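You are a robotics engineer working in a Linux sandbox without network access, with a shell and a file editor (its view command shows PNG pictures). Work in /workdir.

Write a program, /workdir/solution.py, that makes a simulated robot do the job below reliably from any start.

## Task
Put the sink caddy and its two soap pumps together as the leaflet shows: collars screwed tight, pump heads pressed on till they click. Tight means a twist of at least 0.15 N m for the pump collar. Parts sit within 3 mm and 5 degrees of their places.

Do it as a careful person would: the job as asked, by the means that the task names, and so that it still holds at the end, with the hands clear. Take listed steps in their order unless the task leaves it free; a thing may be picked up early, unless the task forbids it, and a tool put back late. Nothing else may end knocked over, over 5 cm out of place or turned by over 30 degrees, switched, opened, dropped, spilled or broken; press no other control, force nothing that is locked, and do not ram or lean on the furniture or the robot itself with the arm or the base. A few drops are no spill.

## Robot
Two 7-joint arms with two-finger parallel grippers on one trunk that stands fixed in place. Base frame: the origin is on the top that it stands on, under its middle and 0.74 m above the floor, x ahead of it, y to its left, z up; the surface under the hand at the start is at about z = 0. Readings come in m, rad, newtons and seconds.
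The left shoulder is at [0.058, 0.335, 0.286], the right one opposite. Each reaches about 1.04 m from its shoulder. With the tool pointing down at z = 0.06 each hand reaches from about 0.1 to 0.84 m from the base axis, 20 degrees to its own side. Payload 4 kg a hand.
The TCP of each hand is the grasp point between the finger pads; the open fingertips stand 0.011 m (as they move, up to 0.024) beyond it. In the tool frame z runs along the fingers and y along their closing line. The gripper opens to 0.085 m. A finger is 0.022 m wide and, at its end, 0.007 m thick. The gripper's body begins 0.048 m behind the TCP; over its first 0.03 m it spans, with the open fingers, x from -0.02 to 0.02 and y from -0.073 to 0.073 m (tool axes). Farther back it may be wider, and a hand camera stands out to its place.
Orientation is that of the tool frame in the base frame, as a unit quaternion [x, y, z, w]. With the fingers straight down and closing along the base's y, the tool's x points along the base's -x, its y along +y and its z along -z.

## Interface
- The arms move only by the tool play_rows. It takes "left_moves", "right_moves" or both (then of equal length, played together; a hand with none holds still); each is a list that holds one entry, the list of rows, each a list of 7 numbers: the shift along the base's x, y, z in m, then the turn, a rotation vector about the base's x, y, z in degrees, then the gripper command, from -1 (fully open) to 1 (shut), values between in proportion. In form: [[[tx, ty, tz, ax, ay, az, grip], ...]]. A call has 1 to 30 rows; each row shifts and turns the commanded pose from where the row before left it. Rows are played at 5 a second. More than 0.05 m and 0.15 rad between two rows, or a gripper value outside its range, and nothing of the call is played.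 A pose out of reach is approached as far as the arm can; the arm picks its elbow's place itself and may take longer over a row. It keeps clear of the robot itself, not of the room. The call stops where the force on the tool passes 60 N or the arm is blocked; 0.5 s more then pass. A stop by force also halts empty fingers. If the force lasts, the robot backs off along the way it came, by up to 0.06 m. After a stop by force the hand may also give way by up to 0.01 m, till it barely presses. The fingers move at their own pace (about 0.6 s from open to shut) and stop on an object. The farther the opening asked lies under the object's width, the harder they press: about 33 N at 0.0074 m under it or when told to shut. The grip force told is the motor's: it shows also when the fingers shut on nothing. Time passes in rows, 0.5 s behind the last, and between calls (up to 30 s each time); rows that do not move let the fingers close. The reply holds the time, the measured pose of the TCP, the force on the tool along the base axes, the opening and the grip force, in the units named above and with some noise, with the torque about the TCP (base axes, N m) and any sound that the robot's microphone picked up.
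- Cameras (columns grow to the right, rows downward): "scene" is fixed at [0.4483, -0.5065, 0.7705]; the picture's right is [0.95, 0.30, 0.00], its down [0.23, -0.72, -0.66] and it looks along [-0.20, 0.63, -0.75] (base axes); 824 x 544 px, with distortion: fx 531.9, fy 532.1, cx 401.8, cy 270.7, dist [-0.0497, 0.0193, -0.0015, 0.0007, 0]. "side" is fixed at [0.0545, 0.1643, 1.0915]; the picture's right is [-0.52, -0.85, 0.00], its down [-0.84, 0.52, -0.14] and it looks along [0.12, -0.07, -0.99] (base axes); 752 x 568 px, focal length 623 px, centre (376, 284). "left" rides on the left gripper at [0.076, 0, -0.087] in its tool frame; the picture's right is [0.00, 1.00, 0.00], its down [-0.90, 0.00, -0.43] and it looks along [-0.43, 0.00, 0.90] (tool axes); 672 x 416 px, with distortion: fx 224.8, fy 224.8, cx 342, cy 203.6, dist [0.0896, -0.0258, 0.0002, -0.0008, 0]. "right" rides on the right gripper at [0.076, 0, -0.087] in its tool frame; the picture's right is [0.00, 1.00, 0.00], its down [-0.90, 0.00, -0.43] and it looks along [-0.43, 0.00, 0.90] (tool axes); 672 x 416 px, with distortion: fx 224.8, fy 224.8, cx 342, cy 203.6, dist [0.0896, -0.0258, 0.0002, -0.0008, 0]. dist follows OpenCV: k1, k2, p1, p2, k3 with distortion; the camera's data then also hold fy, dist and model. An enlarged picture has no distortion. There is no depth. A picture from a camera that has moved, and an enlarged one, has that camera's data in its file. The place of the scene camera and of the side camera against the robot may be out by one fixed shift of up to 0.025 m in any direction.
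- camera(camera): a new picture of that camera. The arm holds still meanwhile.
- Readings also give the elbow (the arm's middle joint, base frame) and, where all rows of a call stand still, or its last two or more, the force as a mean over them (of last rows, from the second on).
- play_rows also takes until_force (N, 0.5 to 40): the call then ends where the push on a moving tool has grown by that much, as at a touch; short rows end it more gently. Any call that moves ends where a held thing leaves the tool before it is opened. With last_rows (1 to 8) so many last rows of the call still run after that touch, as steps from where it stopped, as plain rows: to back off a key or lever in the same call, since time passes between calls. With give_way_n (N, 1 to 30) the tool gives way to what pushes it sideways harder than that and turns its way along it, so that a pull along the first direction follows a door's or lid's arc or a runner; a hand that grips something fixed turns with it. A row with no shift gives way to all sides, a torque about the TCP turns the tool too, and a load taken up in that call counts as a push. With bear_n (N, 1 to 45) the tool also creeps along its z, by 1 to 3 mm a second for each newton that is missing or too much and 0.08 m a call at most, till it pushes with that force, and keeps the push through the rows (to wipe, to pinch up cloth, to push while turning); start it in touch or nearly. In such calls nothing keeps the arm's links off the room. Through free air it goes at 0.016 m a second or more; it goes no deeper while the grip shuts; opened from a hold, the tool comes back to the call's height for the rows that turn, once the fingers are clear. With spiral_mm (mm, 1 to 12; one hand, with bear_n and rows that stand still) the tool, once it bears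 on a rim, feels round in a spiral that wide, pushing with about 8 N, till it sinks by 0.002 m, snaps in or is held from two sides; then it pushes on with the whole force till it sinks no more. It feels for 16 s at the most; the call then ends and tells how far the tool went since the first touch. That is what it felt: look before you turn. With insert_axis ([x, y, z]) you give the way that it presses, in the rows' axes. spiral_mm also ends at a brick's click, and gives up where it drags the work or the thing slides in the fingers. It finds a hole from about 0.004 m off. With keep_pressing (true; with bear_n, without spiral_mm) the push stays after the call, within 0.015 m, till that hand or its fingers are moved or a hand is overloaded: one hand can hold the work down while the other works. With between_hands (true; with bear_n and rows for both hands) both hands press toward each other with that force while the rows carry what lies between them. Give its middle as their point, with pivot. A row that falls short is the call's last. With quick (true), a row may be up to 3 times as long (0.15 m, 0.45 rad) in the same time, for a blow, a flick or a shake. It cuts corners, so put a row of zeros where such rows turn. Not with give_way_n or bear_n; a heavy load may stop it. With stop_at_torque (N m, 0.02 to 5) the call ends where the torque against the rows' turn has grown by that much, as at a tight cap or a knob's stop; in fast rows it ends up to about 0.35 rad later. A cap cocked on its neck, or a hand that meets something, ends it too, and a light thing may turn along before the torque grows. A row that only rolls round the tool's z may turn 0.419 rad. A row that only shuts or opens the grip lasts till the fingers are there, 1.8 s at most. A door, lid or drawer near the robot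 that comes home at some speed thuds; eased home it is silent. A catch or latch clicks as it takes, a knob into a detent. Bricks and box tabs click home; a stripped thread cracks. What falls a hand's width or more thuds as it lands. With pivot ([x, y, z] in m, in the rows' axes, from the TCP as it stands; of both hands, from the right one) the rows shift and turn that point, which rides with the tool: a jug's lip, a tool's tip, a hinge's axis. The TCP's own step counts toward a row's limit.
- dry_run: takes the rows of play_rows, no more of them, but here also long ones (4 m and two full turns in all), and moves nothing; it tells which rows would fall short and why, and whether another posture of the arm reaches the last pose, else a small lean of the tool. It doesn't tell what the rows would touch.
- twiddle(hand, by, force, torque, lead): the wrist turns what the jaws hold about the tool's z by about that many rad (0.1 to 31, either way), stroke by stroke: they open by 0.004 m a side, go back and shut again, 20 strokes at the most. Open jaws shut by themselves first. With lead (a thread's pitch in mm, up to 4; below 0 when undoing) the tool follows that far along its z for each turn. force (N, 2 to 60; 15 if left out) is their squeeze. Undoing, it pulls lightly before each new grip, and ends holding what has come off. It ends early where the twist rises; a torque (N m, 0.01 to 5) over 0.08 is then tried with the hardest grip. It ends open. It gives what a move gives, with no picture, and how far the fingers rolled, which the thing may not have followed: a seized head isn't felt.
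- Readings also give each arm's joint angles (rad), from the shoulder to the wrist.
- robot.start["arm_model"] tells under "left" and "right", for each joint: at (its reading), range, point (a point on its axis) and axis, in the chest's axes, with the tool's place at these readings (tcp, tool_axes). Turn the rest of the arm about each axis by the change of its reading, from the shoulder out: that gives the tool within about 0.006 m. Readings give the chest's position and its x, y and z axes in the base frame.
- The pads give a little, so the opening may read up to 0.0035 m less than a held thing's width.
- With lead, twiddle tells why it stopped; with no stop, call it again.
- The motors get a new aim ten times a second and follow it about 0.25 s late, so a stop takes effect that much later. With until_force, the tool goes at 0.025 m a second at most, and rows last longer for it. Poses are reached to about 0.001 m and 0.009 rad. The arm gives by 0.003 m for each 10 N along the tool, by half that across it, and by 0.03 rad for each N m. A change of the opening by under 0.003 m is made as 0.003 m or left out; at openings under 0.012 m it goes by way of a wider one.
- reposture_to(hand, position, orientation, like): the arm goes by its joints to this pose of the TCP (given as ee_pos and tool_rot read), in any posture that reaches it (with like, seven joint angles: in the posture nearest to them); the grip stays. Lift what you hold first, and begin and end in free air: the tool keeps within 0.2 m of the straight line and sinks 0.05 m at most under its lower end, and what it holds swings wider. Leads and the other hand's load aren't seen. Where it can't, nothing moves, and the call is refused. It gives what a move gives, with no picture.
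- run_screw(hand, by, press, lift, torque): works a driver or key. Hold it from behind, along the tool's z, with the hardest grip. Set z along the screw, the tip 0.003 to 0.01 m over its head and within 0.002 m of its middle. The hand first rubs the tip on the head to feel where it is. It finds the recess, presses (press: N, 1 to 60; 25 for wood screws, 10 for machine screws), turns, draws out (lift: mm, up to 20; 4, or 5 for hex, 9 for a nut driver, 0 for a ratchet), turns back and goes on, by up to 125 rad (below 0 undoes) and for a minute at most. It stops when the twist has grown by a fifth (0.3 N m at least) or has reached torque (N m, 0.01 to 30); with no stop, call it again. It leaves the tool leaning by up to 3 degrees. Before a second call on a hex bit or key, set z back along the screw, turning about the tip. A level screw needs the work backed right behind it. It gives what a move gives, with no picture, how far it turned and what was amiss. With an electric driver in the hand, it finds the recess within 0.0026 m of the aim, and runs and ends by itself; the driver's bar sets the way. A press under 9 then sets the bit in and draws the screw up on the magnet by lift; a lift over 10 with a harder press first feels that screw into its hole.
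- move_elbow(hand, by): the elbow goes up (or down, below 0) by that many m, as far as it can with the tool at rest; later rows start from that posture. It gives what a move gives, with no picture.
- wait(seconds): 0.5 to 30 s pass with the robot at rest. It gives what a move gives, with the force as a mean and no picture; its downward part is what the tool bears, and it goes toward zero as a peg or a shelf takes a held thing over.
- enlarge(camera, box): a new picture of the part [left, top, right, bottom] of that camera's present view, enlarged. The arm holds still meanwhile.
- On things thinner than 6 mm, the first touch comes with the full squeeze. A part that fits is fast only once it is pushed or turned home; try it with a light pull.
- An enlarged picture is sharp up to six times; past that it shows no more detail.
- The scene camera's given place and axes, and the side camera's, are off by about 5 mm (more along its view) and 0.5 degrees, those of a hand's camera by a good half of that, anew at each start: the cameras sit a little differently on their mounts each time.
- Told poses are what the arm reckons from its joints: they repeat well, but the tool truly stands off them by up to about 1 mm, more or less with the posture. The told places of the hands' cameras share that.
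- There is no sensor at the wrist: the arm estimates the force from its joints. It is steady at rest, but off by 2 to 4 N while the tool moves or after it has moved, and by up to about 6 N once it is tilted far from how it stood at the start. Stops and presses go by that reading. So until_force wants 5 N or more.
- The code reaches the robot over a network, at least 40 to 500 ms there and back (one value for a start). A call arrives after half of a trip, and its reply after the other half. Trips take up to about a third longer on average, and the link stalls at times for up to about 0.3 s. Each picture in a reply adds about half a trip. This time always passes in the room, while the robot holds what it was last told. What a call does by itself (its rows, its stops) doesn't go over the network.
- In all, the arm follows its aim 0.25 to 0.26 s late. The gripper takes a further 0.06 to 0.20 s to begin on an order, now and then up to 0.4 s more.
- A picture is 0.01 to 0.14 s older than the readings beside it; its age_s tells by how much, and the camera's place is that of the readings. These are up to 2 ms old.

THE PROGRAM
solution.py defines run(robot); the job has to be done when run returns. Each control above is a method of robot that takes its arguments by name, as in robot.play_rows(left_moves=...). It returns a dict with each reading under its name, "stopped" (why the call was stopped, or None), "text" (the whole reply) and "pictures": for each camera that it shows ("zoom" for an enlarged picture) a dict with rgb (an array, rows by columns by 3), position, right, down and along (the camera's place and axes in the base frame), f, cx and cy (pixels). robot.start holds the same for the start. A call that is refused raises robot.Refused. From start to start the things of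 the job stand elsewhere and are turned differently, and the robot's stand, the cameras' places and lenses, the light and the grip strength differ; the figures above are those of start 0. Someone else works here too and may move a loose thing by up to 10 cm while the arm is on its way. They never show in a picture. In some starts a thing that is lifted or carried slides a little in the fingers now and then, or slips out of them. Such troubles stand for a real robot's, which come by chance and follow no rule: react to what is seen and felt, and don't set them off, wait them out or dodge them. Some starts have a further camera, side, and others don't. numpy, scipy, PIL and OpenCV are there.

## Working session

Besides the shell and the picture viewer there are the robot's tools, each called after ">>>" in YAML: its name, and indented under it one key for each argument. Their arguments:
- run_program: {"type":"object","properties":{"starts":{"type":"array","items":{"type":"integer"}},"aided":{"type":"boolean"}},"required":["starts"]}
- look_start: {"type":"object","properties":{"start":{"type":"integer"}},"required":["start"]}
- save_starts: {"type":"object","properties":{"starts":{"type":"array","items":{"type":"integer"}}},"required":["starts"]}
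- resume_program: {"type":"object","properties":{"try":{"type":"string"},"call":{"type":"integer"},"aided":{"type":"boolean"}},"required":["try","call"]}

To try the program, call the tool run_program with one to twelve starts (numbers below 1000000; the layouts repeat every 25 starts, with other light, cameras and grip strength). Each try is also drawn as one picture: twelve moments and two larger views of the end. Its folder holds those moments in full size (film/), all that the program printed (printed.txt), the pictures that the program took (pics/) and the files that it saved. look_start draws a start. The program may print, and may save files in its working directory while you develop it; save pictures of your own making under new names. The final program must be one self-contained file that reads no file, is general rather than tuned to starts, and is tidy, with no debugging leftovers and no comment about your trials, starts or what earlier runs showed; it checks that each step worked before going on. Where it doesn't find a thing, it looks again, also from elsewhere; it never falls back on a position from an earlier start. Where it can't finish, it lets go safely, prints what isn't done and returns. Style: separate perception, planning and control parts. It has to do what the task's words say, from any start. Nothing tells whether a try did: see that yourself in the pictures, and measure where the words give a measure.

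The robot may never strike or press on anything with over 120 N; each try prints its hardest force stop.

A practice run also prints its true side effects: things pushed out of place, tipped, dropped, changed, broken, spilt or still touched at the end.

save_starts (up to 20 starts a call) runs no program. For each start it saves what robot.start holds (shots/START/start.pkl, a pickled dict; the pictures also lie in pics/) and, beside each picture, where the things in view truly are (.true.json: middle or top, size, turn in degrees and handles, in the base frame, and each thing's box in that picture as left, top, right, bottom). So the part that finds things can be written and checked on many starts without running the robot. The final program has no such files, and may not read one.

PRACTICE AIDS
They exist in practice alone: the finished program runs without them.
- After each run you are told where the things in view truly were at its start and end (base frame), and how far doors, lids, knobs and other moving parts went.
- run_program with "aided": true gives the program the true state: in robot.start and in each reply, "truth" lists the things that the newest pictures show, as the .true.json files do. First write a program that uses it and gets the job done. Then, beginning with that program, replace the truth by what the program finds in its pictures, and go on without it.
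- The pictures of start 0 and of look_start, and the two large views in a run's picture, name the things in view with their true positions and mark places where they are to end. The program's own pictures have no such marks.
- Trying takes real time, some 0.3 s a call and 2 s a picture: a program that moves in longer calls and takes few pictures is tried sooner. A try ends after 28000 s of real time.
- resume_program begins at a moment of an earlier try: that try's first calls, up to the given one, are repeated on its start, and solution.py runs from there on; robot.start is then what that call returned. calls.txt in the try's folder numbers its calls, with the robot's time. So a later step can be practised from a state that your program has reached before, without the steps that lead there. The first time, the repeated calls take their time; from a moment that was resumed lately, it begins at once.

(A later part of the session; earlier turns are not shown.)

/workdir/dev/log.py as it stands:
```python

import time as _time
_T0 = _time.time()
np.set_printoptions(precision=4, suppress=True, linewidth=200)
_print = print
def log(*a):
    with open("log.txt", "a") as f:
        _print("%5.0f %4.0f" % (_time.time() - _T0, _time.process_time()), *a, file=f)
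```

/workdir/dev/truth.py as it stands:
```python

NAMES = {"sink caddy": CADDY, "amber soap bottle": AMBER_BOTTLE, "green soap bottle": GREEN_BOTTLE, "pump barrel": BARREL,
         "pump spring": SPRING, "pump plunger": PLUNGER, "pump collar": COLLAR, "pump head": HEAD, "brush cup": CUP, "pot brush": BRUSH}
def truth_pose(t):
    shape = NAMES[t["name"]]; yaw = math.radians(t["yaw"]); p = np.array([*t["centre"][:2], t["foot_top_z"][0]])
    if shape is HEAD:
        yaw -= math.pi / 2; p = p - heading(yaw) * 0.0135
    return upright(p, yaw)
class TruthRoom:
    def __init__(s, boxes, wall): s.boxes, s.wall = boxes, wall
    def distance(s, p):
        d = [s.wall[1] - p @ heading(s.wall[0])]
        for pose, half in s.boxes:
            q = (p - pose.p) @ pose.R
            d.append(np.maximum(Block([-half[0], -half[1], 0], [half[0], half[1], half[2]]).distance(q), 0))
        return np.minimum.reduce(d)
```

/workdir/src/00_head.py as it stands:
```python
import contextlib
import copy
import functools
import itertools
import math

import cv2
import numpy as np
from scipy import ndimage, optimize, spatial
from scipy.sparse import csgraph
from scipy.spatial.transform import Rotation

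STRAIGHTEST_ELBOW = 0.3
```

View /workdir/tmp/m1.png

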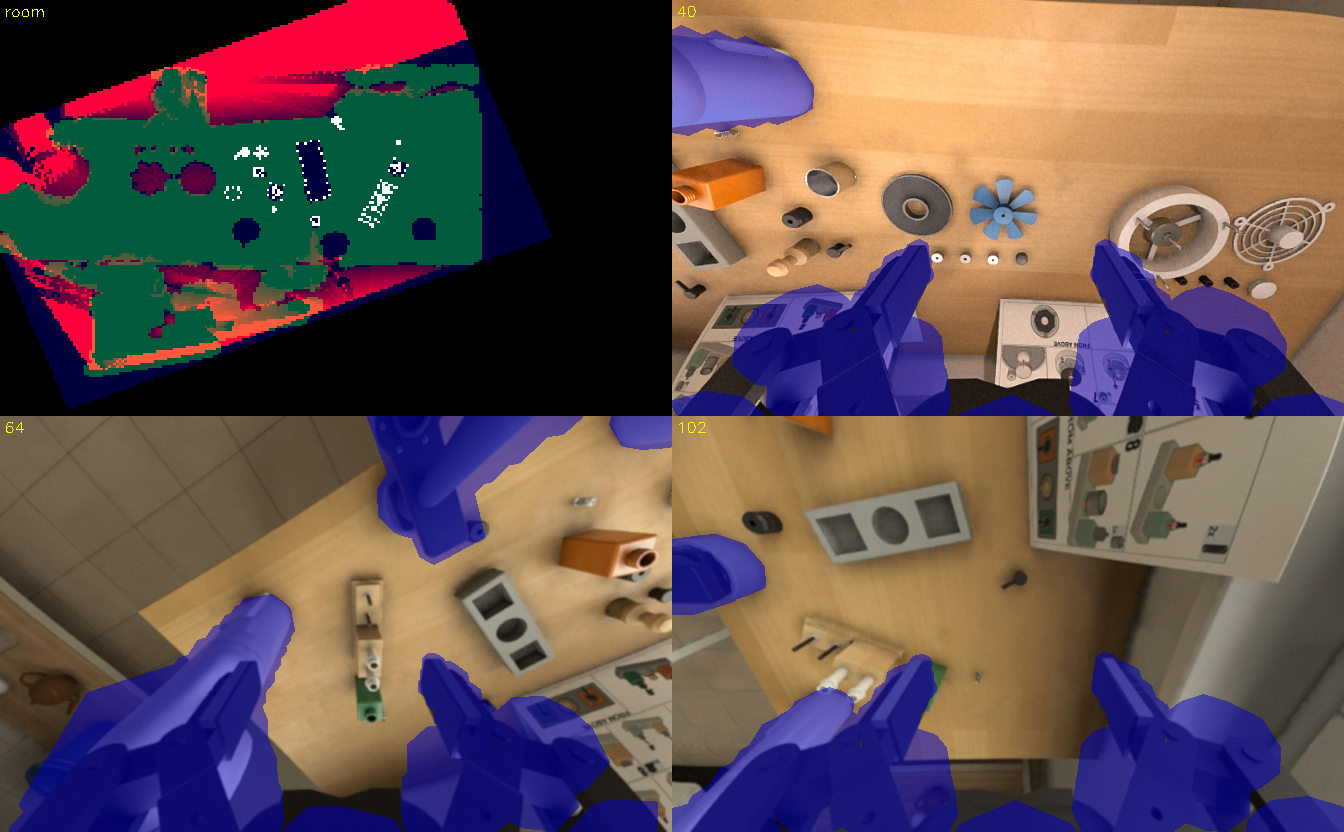

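```bash
cd /workdir; wc -l src/*.py dev/*.py; cat mk.sh
```

```text
    13 src/00_head.py
   155 src/10_geometry.py
   258 src/20_shapes.py
    98 src/30_world.py
   217 src/40_pictures.py
   208 src/45_matching.py
    64 src/47_search.py
   158 src/50_eyes.py
   352 src/60_planning.py
   152 src/62_leaflet.py
    63 src/65_views.py
   144 src/70_control.py
   241 src/73_handling.py
   181 src/75_job.py
    14 dev/chroma.py
   135 dev/collect.py
     3 dev/ed.py
    10 dev/index.py
   130 dev/job1.py
     8 dev/log.py
    10 dev/m1.py
    37 dev/m2.py
    41 dev/mkrooms.py
    16 dev/offline.py
    17 dev/rec.py
    83 dev/sim.py
    18 dev/t_acc.py
    13 dev/t_acc2.py
    23 dev/t_bar.py
    25 dev/t_col.py
    20 dev/t_conf.py
     7 dev/t_conf2.py
    17 dev/t_cup.py
    15 dev/t_dbg.py
    17 dev/t_dbg2.py
     8 dev/t_dbg3.py
    69 dev/t_dims.py
    27 dev/t_find.py
     6 dev/t_find2.py
    12 dev/t_find3.py
    20 dev/t_held.py
    17 dev/t_mask.py
    19 dev/t_over.py
    21 dev/t_pads.py
    15 dev/t_room.py
    13 dev/t_scan.py
    25 dev/t_site.py
    11 dev/t_st.py
     9 dev/t_wide.py
    97 dev/trace.py
    16 dev/truth.py
    48 dev/vis.py
     9 dev/x_rep.py
  3405 total
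#!/bin/bash
cat src/00_head.py dev/log.py src/[1-7]*.py dev/truth.py "$@" > solution.py
```

```bash
cd /workdir; cat src/00_head.py src/10_geometry.py src/20_shapes.py src/30_world.py
```

```text
import contextlib
import copy
import functools
import itertools
import math

import cv2
import numpy as np
from scipy import ndimage, optimize, spatial
from scipy.sparse import csgraph
from scipy.spatial.transform import Rotation

STRAIGHTEST_ELBOW = 0.3
# ======================================================================================
# Geometry
# ======================================================================================

UP = np.array([0.0, 0.0, 1.0])
FINGERS_DOWN = np.diag([-1.0, 1.0, -1.0])


def turn(axis, angle):
    """Rotation matrices about one axis by one angle or by an array of angles."""
    return Rotation.from_rotvec(np.multiply.outer(angle, np.asarray(axis, float))).as_matrix()


def heading(angle):
    return np.array([math.cos(angle), math.sin(angle), 0.0])


def wrap(angle, period=2 * math.pi):
    return (angle + period / 2) % period - period / 2


def unit(v):
    return v / np.maximum(np.linalg.norm(v, axis=-1, keepdims=True), 1e-12)


class Pose:
    """A rigid transform: rotation matrix R and position p."""

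    def __init__(self, p=(0.0, 0.0, 0.0), R=None):
        self.p = np.array(p, float)
        self.R = np.eye(3) if R is None else np.array(R, float)

    def __matmul__(self, other):
        return Pose(self.p + self.R @ other.p, self.R @ other.R)

    def inverse(self):
        return Pose(-self.R.T @ self.p, self.R.T)

    def apply(self, points):
        return np.asarray(points, float) @ self.R.T + self.p

    def shifted(self, shift):
        return Pose(self.p + shift, self.R)

    def raised(self, height):
        return self.shifted(UP * height)

    def spun(self, angle):
        """Turned about its own z axis."""
        return Pose(self.p, self.R @ turn(UP, angle))

    def step_to(self, other):
        """The shift and the rotation vector that lead to the other pose."""
        return other.p - self.p, Rotation.from_matrix(other.R @ self.R.T).as_rotvec()

    @property
    def yaw(self):
        return math.atan2(self.R[1, 0] - self.R[0, 1], self.R[0, 0] + self.R[1, 1])

    @property
    def lean(self):
        return math.acos(np.clip(self.R[2, 2], -1, 1))


def upright(p, yaw=0.0):
    return Pose(p, turn(UP, yaw))


def tool_axes(camera_side, pitch=0.0):
    """Fingers down with the camera toward `camera_side`; a pitch over 0 leans the wrist that way."""
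    return turn(UP, camera_side + math.pi) @ FINGERS_DOWN @ turn([0, 1, 0], -pitch)


# ======================================================================================
# Arm kinematics
# ======================================================================================

class Kinematics:
    """One arm, built from the robot's own description; works on batches of poses."""

    def __init__(self, start, side):
        model = start["arm_model"][side]
        chest = Pose(start["chest position"], np.array(start["chest axes"]).T)
        self.at = np.array(model["at"])
        self.limits = np.array(model["range"])
        self.points = chest.apply(model["point"])
        self.axes = unit(np.array(model["axis"]) @ chest.R.T)
        self.tcp = Pose(start[side + "_ee_pos"], Rotation.from_quat(start[side + "_tool_rot"]).as_matrix())
        self.shoulder = np.array([*self.points[0, :2], self.points[1, 2]])
        self.upper = np.linalg.norm(self.points[3] - self.points[1])
        self.fore = np.linalg.norm(self.points[5] - self.points[3])
        self.hand = np.linalg.norm(self.tcp.p - self.points[5])
        self.rest = self.forward(np.array([[0, 0.5, 0, 1.3, 0, math.pi - 1.8, 0]]))

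    def forward(self, q):
        """Tool positions, tool axes, joint points and joint axes for rows of joint angles."""
        R, p = np.tile(np.eye(3), (len(q), 1, 1)), np.zeros((len(q), 3))
        points, axes = [], []
        for j in range(7):
            points.append(p + R @ self.points[j])
            axes.append(R @ self.axes[j])
            R = R @ turn(self.axes[j], q[:, j] - self.at[j])
            p = points[-1] - R @ self.points[j]
        return p + R @ self.tcp.p, R @ self.tcp.R, np.stack(points, 1), np.stack(axes, 1)

    def _guess(self, p, R):
        """Joint angles of an arm without offsets whose elbow stands straight up."""
        _, rest_R, rest_points, rest_axes = (x[0] for x in self.rest)
        reach = p - R[:, :, 2] * self.hand - self.shoulder
        span = np.clip(np.linalg.norm(reach, axis=1), self.upper - self.fore + 0.02, self.upper + self.fore - 0.004)
        q = np.zeros((len(p), 7))
        ahead = rest_points[5] - self.shoulder
        azimuth = np.arctan2(reach[:, 1], reach[:, 0]) - math.atan2(ahead[1], ahead[0])
        q[:, 0] = wrap(azimuth * rest_axes[0, 2])
        q[:, 3] = np.arccos((span ** 2 - self.upper ** 2 - self.fore ** 2) / (2 * self.upper * self.fore))
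        q[:, 1] = (np.arctan2(np.hypot(reach[:, 0], reach[:, 1]), reach[:, 2])
                   - np.arctan2(self.fore * np.sin(q[:, 3]), self.upper + self.fore * np.cos(q[:, 3])))
        _, straight, _, axes = self.forward(q)
        frame = np.stack([np.cross(axes[:, 5], axes[:, 4]), axes[:, 5], axes[:, 4]], 2)
        M = frame.transpose(0, 2, 1) @ R @ straight.transpose(0, 2, 1) @ frame
        q[:, 4] = np.arctan2(M[:, 1, 2], M[:, 0, 2])
        q[:, 5] = np.arccos(np.clip(M[:, 2, 2], -1, 1))
        q[:, 6] = np.arctan2(M[:, 2, 1], -M[:, 2, 0]) * np.sign(np.sum(axes[:, 4] * axes[:, 6], 1))
        return q

    def _approach(self, q, p, R, free):
        """Moves the free joints by the least step toward these tool poses; gives the error before it."""
        at, axes_now, points, axes = self.forward(q)
        error = np.c_[p - at, Rotation.from_matrix(R @ axes_now.transpose(0, 2, 1)).as_rotvec()]
        J = np.concatenate([np.cross(axes, at[:, None] - points), axes], 2)[:, free]
        step = np.linalg.solve(J @ J.transpose(0, 2, 1) + 1e-5 * np.eye(len(free)), J @ error[..., None])
        q[:, free] += np.clip(step[..., 0], -0.3, 0.3)
        return np.linalg.norm(error, axis=1)

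    def inverse(self, p, R):
        """Elbow-up joint angles for tool poses, and their room to the joint limits (under 0: no reach)."""
        q = self._guess(p, R)
        for _ in range(5):
            error = self._approach(q, p, R, [0, 1, 3, 4, 5, 6])
        q = wrap(q)
        room = np.minimum(q - self.limits[:, 0], self.limits[:, 1] - q)
        room[:, 3] = np.minimum(room[:, 3], q[:, 3] - STRAIGHTEST_ELBOW)
        return q, np.where(error < 0.002, room.min(1), -1.0)

    def drift(self, path):
        """How far the joints would stray from a path of joint angles if only the tool were led along it."""
        q, strayed = path[:1].copy(), 0.0
        for wanted, p, R in zip(path, *self.forward(path)[:2]):
            self._approach(q, p[None], R[None], list(range(7)))
            strayed = np.abs(q[0] - wanted).max()
        return strayed

    def solve(self, pose):
        q, room = self.inverse(pose.p[None], pose.R[None])
        return q[0], room[0]


# ======================================================================================
# Shapes of the parts and of the robot
# ======================================================================================

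BALL = unit(np.array([step for step in itertools.product((-1, 0, 1), repeat=3) if any(step)], float))
FOOT, SIDE, TOP = (0, 0, -1), (1, 0, 0), (0, 0, 1)


def outside(*excess):
    """Signed distance to a convex solid, from the distances past each of its bounds."""
    return np.sqrt(sum(np.maximum(e, 0) ** 2 for e in excess)) + np.minimum(functools.reduce(np.maximum, excess), 0)


def stations(length, spacing):
    """Evenly spread shares of a line of this length."""
    count = max(2, round(length / spacing))
    return (np.arange(count) + 0.5) / count


class Drum:
    """A round section about the z axis, whose radius goes from `radius` at its foot to `top`."""

    def __init__(self, low, high, radius, top=None):
        self.low, self.high, self.radius, self.top = low, high, radius, top or radius
        self.taper = (self.radius - self.top) / (high - low)

    def distance(self, p):
        radius = self.radius - self.taper * np.clip(p[..., 2] - self.low, 0, self.high - self.low)
        return outside((np.hypot(p[..., 0], p[..., 1]) - radius) / math.hypot(1, self.taper),
                       np.abs(p[..., 2] - (self.low + self.high) / 2) - (self.high - self.low) / 2)

    def ring(self, angles, share):
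        radius = self.radius + share * (self.top - self.radius)
        return np.stack(np.broadcast_arrays(radius * np.cos(angles), radius * np.sin(angles),
                                            self.low + share * (self.high - self.low)), -1)

    def corners(self, count=8):
        shares = np.linspace(0, 1, 2 + int((self.high - self.low) / 0.025))
        return self.ring(np.arange(count)[:, None] * 2 * math.pi / count, shares).reshape(-1, 3)

    def hull(self):
        return self.corners(24)

    def lines(self, eye, spacing, hollow=False):
        """Points, directions and crispness along the lines that the solid can show to an eye."""
        for share, radius in ((0, self.radius), (1, self.top)):
            angles = 2 * math.pi * stations(2 * math.pi * radius, min(spacing, radius / 2))
            yield self.ring(angles, share), np.c_[-np.sin(angles), np.cos(angles), 0 * angles], 1 + hollow * share
        grazing = (self.radius - self.taper * (eye[2] - self.low)) / max(math.hypot(*eye[:2]), 1e-9)
        if abs(grazing) < 0.98 and not hollow:
            for side in (-1, 1):
                angle = math.atan2(eye[1], eye[0]) + side * math.acos(grazing)
                yield (self.ring(angle, stations(self.high - self.low, spacing)),
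                       unit(self.ring(angle, 1) - self.ring(angle, 0)), 1)


class Block:
    """A box between two opposite corners, with its edges rounded by `rounding`."""

    def __init__(self, low, high, rounding=0.0):
        self.low, self.high, self.rounding = np.array(low, float), np.array(high, float), rounding
        self.middle, self.half = (self.low + self.high) / 2, (self.high - self.low) / 2 - rounding

    def distance(self, p):
        return outside(*(np.abs(p[..., k] - self.middle[k]) - self.half[k] for k in range(3))) - self.rounding

    def hull(self):
        return (self.middle + self.half * np.sign(BALL[np.all(BALL != 0, 1), None]) + self.rounding * BALL).reshape(-1, 3)

    def corners(self):
        steps = [np.linspace(a, b, 2 + int((b - a) / 0.03)) for a, b in zip(self.low, self.high)]
        grid = np.stack(np.meshgrid(*steps), -1).reshape(-1, 3)
        return grid[((grid == self.low) | (grid == self.high)).sum(1) >= 2]

    def lines(self, eye, spacing, hollow=False):
        for axis, along in enumerate(np.eye(3)):
            for signs in ((1, 1), (1, -1), (-1, 1), (-1, -1)):
                corner = np.insert(np.array(signs, float), axis, 0)
                core = self.middle + corner * self.half
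                toward = (eye - core) * np.abs(corner)
                normal = unit(np.cross(along, toward))
                normal = normal * np.sign(normal @ corner) + toward * self.rounding / (toward @ toward)
                grazed = np.all(normal * corner >= 0)
                shares = 2 * stations(2 * self.half[axis], spacing) - 1
                points = core + self.rounding * unit(normal if grazed else corner) + np.outer(shares, along * self.half)
                yield points, along, 1 + (hollow and corner[2] > 0) if grazed or not self.rounding else 0


class Placed:
    """A solid moved to a pose."""

    def __init__(self, solid, pose):
        self.solid, self.pose = solid, pose

    def distance(self, p):
        return self.solid.distance((p - self.pose.p) @ self.pose.R)

    def hull(self):
        return self.pose.apply(self.solid.hull())

    def corners(self):
        return self.pose.apply(self.solid.corners())

    def lines(self, eye, spacing, hollow=False):
        for points, along, crispness in self.solid.lines(self.pose.inverse().apply(eye), spacing, hollow):
            yield self.pose.apply(points), along @ self.pose.R.T, crispness


def turned(*profile):
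    """The drums of a turned form, from (height, radius) pairs in millimetres."""
    return [Drum(a[0] / 1000, b[0] / 1000, a[1] / 1000, b[1] / 1000) for a, b in zip(profile, profile[1:]) if b[0] > a[0]]


class Shape:
    """A kind of part, standing on the origin of its own frame.

    `pieces` gives its solids by colour and `hollows` what is cut out of them. `repeats` is how often it
    looks the same in one turn about z (0: it is round). The fingers take it across `width`, reaching
    down to one of the heights in `holds`. It can lie on the table with one of `undersides` pointing down.
    """

    def __init__(self, name, pieces, hollows=(), repeats=0, width=None, holds=(), undersides=(FOOT,)):
        self.name, self.hollows, self.repeats, self.width, self.holds = name, hollows, repeats, width, holds
        self.undersides = undersides
        self.solids = [solid for solids in pieces.values() for solid in solids]
        self.colours = [colour for colour, solids in pieces.items() for _ in solids]
        self.hulls = [solid.hull() for solid in self.solids]
        self.corners = np.unique(np.concatenate([solid.corners() for solid in self.solids]).round(5), axis=0)
        self.height = self.corners[:, 2].max()
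        self.middle = UP * self.height / 2
        self.extent = np.linalg.norm(self.corners - self.middle, axis=1).max() + 0.002

    def distance(self, p):
        return functools.reduce(np.minimum, (solid.distance(p) for solid in self.solids))

    def contains(self, p, depth=0.0002):
        inside = self.distance(p) < -depth
        for hollow in self.hollows:
            inside[inside] = hollow.distance(p[inside] - UP * depth) > depth
        return inside

    def turns(self, count=36):
        """The turns about z that leave the part looking the same."""
        return np.arange(self.repeats or count) * 2 * math.pi / (self.repeats or count)

    def rests(self):
        """The poses in which it rests on the table with its middle over the origin."""
        turns = [Rotation.align_vectors([-UP], [down])[0].as_matrix() for down in self.undersides]
        return [Pose([*-(R @ self.middle)[:2], -(np.concatenate(self.hulls) @ R[2]).min()], R) for R in turns]

    def flesh(self):
        """For each colour, a few points spread through the pieces of that colour that no other colour covers."""
        points = np.random.default_rng(0).uniform(self.corners.min(0), self.corners.max(0), (20000, 3))
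        within = {colour: np.min([s.distance(points) for s, c in zip(self.solids, self.colours) if c == colour], 0)
                  for colour in self.colours}
        covered = np.sum([distance < 0.006 for distance in within.values()], 0) > 1
        flesh = {colour: points[(distance < -0.0015) & ~covered][:12] for colour, distance in within.items()}
        return {colour: points for colour, points in flesh.items() if len(points)}


class Group(Shape):
    """Several shapes that stand together, each at its pose."""

    def __init__(self, members, repeats):
        self.members, pieces = members, {}
        for shape, pose in members:
            for colour, solid in zip(shape.colours, shape.solids):
                pieces.setdefault(colour, []).append(Placed(solid, pose))
        hollows = [Placed(hollow, pose) for shape, pose in members for hollow in shape.hollows]
        super().__init__(members[0][0].name, pieces, hollows, repeats=repeats)

    def contains(self, p, depth=0.0002):
        return np.any([shape.contains((p - pose.p) @ pose.R, depth) for shape, pose in self.members], 0)


def bottle(colour):
    body = Block((-0.0261, -0.0261, 0), (0.0261, 0.0261, 0.086), 0.0045)
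    return Shape(colour + " bottle", {colour: [body, *turned((86, 12), (92, 12), (93, 13.1), (103, 13.1), (104, 12))]},
                 turned((70, 9.7), (104, 9.7)), repeats=4, width=0.052, holds=(0.060, 0.048), undersides=(FOOT, SIDE))


POCKET = 0.076
CADDY = Shape("caddy", {"grey": [Block((-0.116, -0.04, 0), (0.116, 0.04, 0.036), 0.004)]},
              [Block((x - 0.027, -0.027, 0.008), (x + 0.027, 0.027, 0.036)) for x in (-POCKET, POCKET)]
              + turned((8, 27), (36, 27)), repeats=2, width=0.08, holds=(0.008,))
AMBER_BOTTLE = bottle("amber")
GREEN_BOTTLE = bottle("green")
BARREL = Shape("barrel", {"white": turned((0, 2.55), (55, 2.55), (62, 8.7), (94.5, 8.7), (94.5, 12.5), (96.6, 12.5),
                                          (96.6, 8.65), (107.3, 8.65))},
               turned((64, 6.6), (107.3, 6.6)), width=0.0175, holds=(0.099,), undersides=((1, 0, -0.105),))
SPRING = Shape("spring", {"steel": turned((0, 5.8), (25.5, 5.8))}, turned((0, 5), (25.5, 5)),
               width=0.012, holds=(0.014,), undersides=(FOOT, SIDE))
PLUNGER = Shape("plunger", {"white": turned((0, 6.2), (11.8, 6.2)), "black": turned((11.8, 4), (53.4, 4), (54.3, 3.1))},
                width=0.008, holds=(0.030, 0.039), undersides=(FOOT, (1, 0, 0.05)))
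COLLAR = Shape("collar", {"black": turned((0, 16.6), (16, 16.6), (16, 16.2), (26.3, 16.2), (30, 14))},
               turned((0, 14), (28, 14), (28, 4.65), (30, 4.65)), width=0.033, holds=(0.008,), undersides=(FOOT, SIDE, TOP))
HEAD = Shape("head", {"black": [*turned((0, 11), (11.5, 11), (15.6, 13), (22, 13), (23.7, 11.55)),
                                Block((0.008, -0.0039, 0.0154), (0.04, 0.0039, 0.0222), 0.0012)]},
             turned((0, 4.2), (11, 4.2)), repeats=1, width=0.026, holds=(0.004,),
             undersides=(FOOT, TOP, (0.23, 0.97, -0.13), (0.23, -0.97, -0.13)))
CUP = Shape("cup", {"mirror": turned((0, 26), (47.6, 26))}, turned((2, 24.2), (47.6, 24.2)),
            width=0.052, holds=(0.035, 0.02), undersides=(FOOT, SIDE, TOP))
BRUSH = Shape("brush", {"wood": turned((0, 21.4), (28, 18.6), (28, 21), (37.2, 21), (43.8, 10.8), (56.2, 10.8),
                                       (63.3, 16.5), (72.5, 16.5), (80, 12))},
              width=0.0325, holds=(0.058,), undersides=(FOOT, (1, 0, 0.05)))
STAND = Shape("stand", {"wood": [Block((-0.09, -0.03, 0), (0.09, 0.03, 0.01)), Block((0, -0.022, 0), (0.088, 0.022, 0.076)),
                                 Block((-0.084, -0.022, 0), (-0.004, 0.022, 0.024))]}, repeats=1)
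STAND_SEATS = [(BARREL, Pose((0.022, 0, 0.018))), (BARREL, Pose((0.0665, 0, 0.018))),
               (PLUNGER, Pose((-0.0245, 0, 0.014))), (PLUNGER, Pose((-0.0645, 0, 0.014)))]
FULL_STAND = Group([(STAND, Pose()), *STAND_SEATS], repeats=1)

WIDEST_OPENING = 0.085
FINGERTIP_BALLS = 10
PAD_EDGES = np.array([
    [(11, 49.0, -25.5), (11, 49.0, 4.5)], [(11, 44.0, -25.5), (11, 44.0, 4.5)], [(11, 42.5, -25.5), (11, 42.5, 4.5)],
    [(-11, 42.5, -23.0), (-11, 42.5, 4.5)], [(-5, 42.5, 11.0), (5, 42.5, 11.0)], [(10, 42.5, -26.5), (-2, 42.5, -26.5)],
    [(11, 44.2, -26.5), (11, 48.6, -26.5)], [(11, 43.0, 7.45), (11, 48.0, 7.45)]]) / 1000


def fingertip(opening):
    """How far the fingertips stand beyond the TCP at this opening."""
    return 0.0244 - 0.057 * (1 - math.sqrt(1 - ((opening / 2 - 0.006) / 0.057) ** 2))


def hand_balls(opening):
    """Balls (x, y, z, radius, least gap) in the tool frame that cover the hand, the fingertips first."""
    tip, y = fingertip(opening), opening / 2
    elbow = (0.060 + 0.08 * opening, -0.063 - 0.34 * opening)
    ends, balls = [], [(0, 0, -0.069, 0.02, 0.003), (0, 0, -0.115, 0.04, 0.006), (0.08, 0, -0.099, 0.024, 0.006),
                       (0.05, 0, -0.11, 0.02, 0.006), (-0.046, 0, -0.105, 0.024, 0.004)]
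    balls += [(0, 0, z, 0.045, 0.008) for z in (-0.15, -0.19, -0.23, -0.27)]
    for side in (-1, 1):
        ends += [(x, side * (y + 0.0035), tip - 0.0035, 0.0035, 0.0007) for x in (-0.0075, 0, 0.0075)]
        balls += [(0, side * 0.025, -0.08, 0.02, 0.003), (0.06, side * 0.025, -0.153, 0.026, 0.006)]
        for x in (-1, 1):
            ends += [(x * 0.005, side * (y + 0.007), tip - 0.013, 0.007, 0.001)]
            balls += [(x * 0.005, side * (y + 0.007), tip - back, 0.007, 0.001) for back in (0.023, 0.033)]
            balls += [(x * 0.01, side * (y + 0.02), tip - 0.046, 0.012, 0.002),
                      (x * 0.008, side * (y / 2 + 0.01), -0.045, 0.012, 0.002),
                      (x * 0.008, side * (y + 0.02 + elbow[0]) / 2, (tip - 0.046 + elbow[1]) / 2, 0.012, 0.002),
                      (x * 0.008, side * (elbow[0] - 0.003), elbow[1], 0.012, 0.002)]
    return np.array(ends + balls)


def rod_distance(p, a, b):
    """Distance to the line from a to b."""
    a, along = np.asarray(a, float), np.subtract(b, a)
    share = np.clip((p - a) @ along / (along @ along), 0, 1)
    return np.linalg.norm(p - a - share[..., None] * along, axis=-1)


TRUNK = Shape("trunk", {"grey": [Drum(0, 0.085, 0.05), Block((-0.115, -0.03, 0.08), (0.07, 0.03, 0.13))]})
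MAST = ((0, 0, 0.1), (-0.215, 0, 1.0), 0.018)
LINK_RADIUS = 0.047


# ======================================================================================
# What is known of the room
# ======================================================================================

class Part:
    """One thing, on the table or in its `carrier`. While it is not `known`, `pose` is where it last was."""

    def __init__(self, shape, pose=None, carrier=None):
        self.shape, self.carrier = shape, carrier
        self.pose, self.known = pose or Pose(), pose is not None

    @property
    def middle(self):
        return self.pose.apply(self.shape.middle)

    @property
    def top(self):
        return self.pose.apply(UP * self.shape.height)

    @property
    def corners(self):
        return self.pose.apply(self.shape.corners)

    @property
    def carriers(self):
        """What it sits in, what that sits in, and so on down to the table."""
        return [self.carrier, *self.carrier.carriers] if self.carrier else []

    @property
    def exposed(self):
        """Its corners that stand out of its carriers."""
        corners = self.corners
        for carrier in self.carriers:
            corners = corners[carrier.distance(corners) > -0.001]
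        return corners

    def distance(self, points):
        return self.shape.distance((points - self.pose.p) @ self.pose.R)


class World:
    """The parts, the robot's fixed body and a map of whatever else stands around."""

    def __init__(self, shoulders, room, parts=()):
        self.shoulders, self.room, self.parts = shoulders, room, list(parts)

    def of_shape(self, shape):
        return [part for part in self.parts if part.shape is shape]

    @property
    def placed(self):
        return [part for part in self.parts if part.known]

    def family(self, part):
        """A part and all that it carries."""
        return [part, *(rider for rider in self.parts if part in rider.carriers)]

    def move(self, part, pose):
        """Notes that a part, with all that it carries, is at this pose."""
        change = pose @ part.pose.inverse()
        for member in self.family(part):
            member.pose, member.known = change @ member.pose, True

    def lose(self, part):
        for member in self.family(part):
            member.known = False

    def with_riders(self, part):
        """The shape of a part together with all that it carries."""
        members = [(member.shape, part.pose.inverse() @ member.pose) for member in self.family(part)]
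        return Group(members, repeats=1) if len(members) > 1 else part.shape

    def robot_distance(self, points):
        distances = [TRUNK.distance(points), rod_distance(points, *MAST[:2]) - MAST[2]]
        for shoulder in self.shoulders:
            distances.append(rod_distance(points, shoulder * [1, 1, 0], shoulder) - LINK_RADIUS)
            distances.append(np.linalg.norm(points - shoulder, axis=-1) - 0.075)
        return np.minimum.reduce(distances)

    def part_distance(self, points, ignore=(), within=0.1):
        """Distance to the nearest part; exact where it is under `within`."""
        nearest = np.full(points.shape[:-1], within)
        low = np.flatnonzero(points[..., 2] < 0.2 + within)
        flat, near_table = nearest.reshape(-1), points.reshape(-1, 3)[low]
        for part in self.placed:
            if part in ignore:
                continue
            offset = near_table - part.middle
            close = np.einsum("ij,ij->i", offset, offset) < (part.shape.extent + within) ** 2
            flat[low[close]] = np.minimum(flat[low[close]], part.distance(near_table[close]))
        return nearest

    def distance(self, points, ignore=()):
        """Distance to the nearest obstacle other than the table, less a margin for what is known roughly."""
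        return np.minimum.reduce([self.part_distance(points, ignore), self.robot_distance(points) - 0.006,
                                  self.room.distance(points) - 0.004])
```

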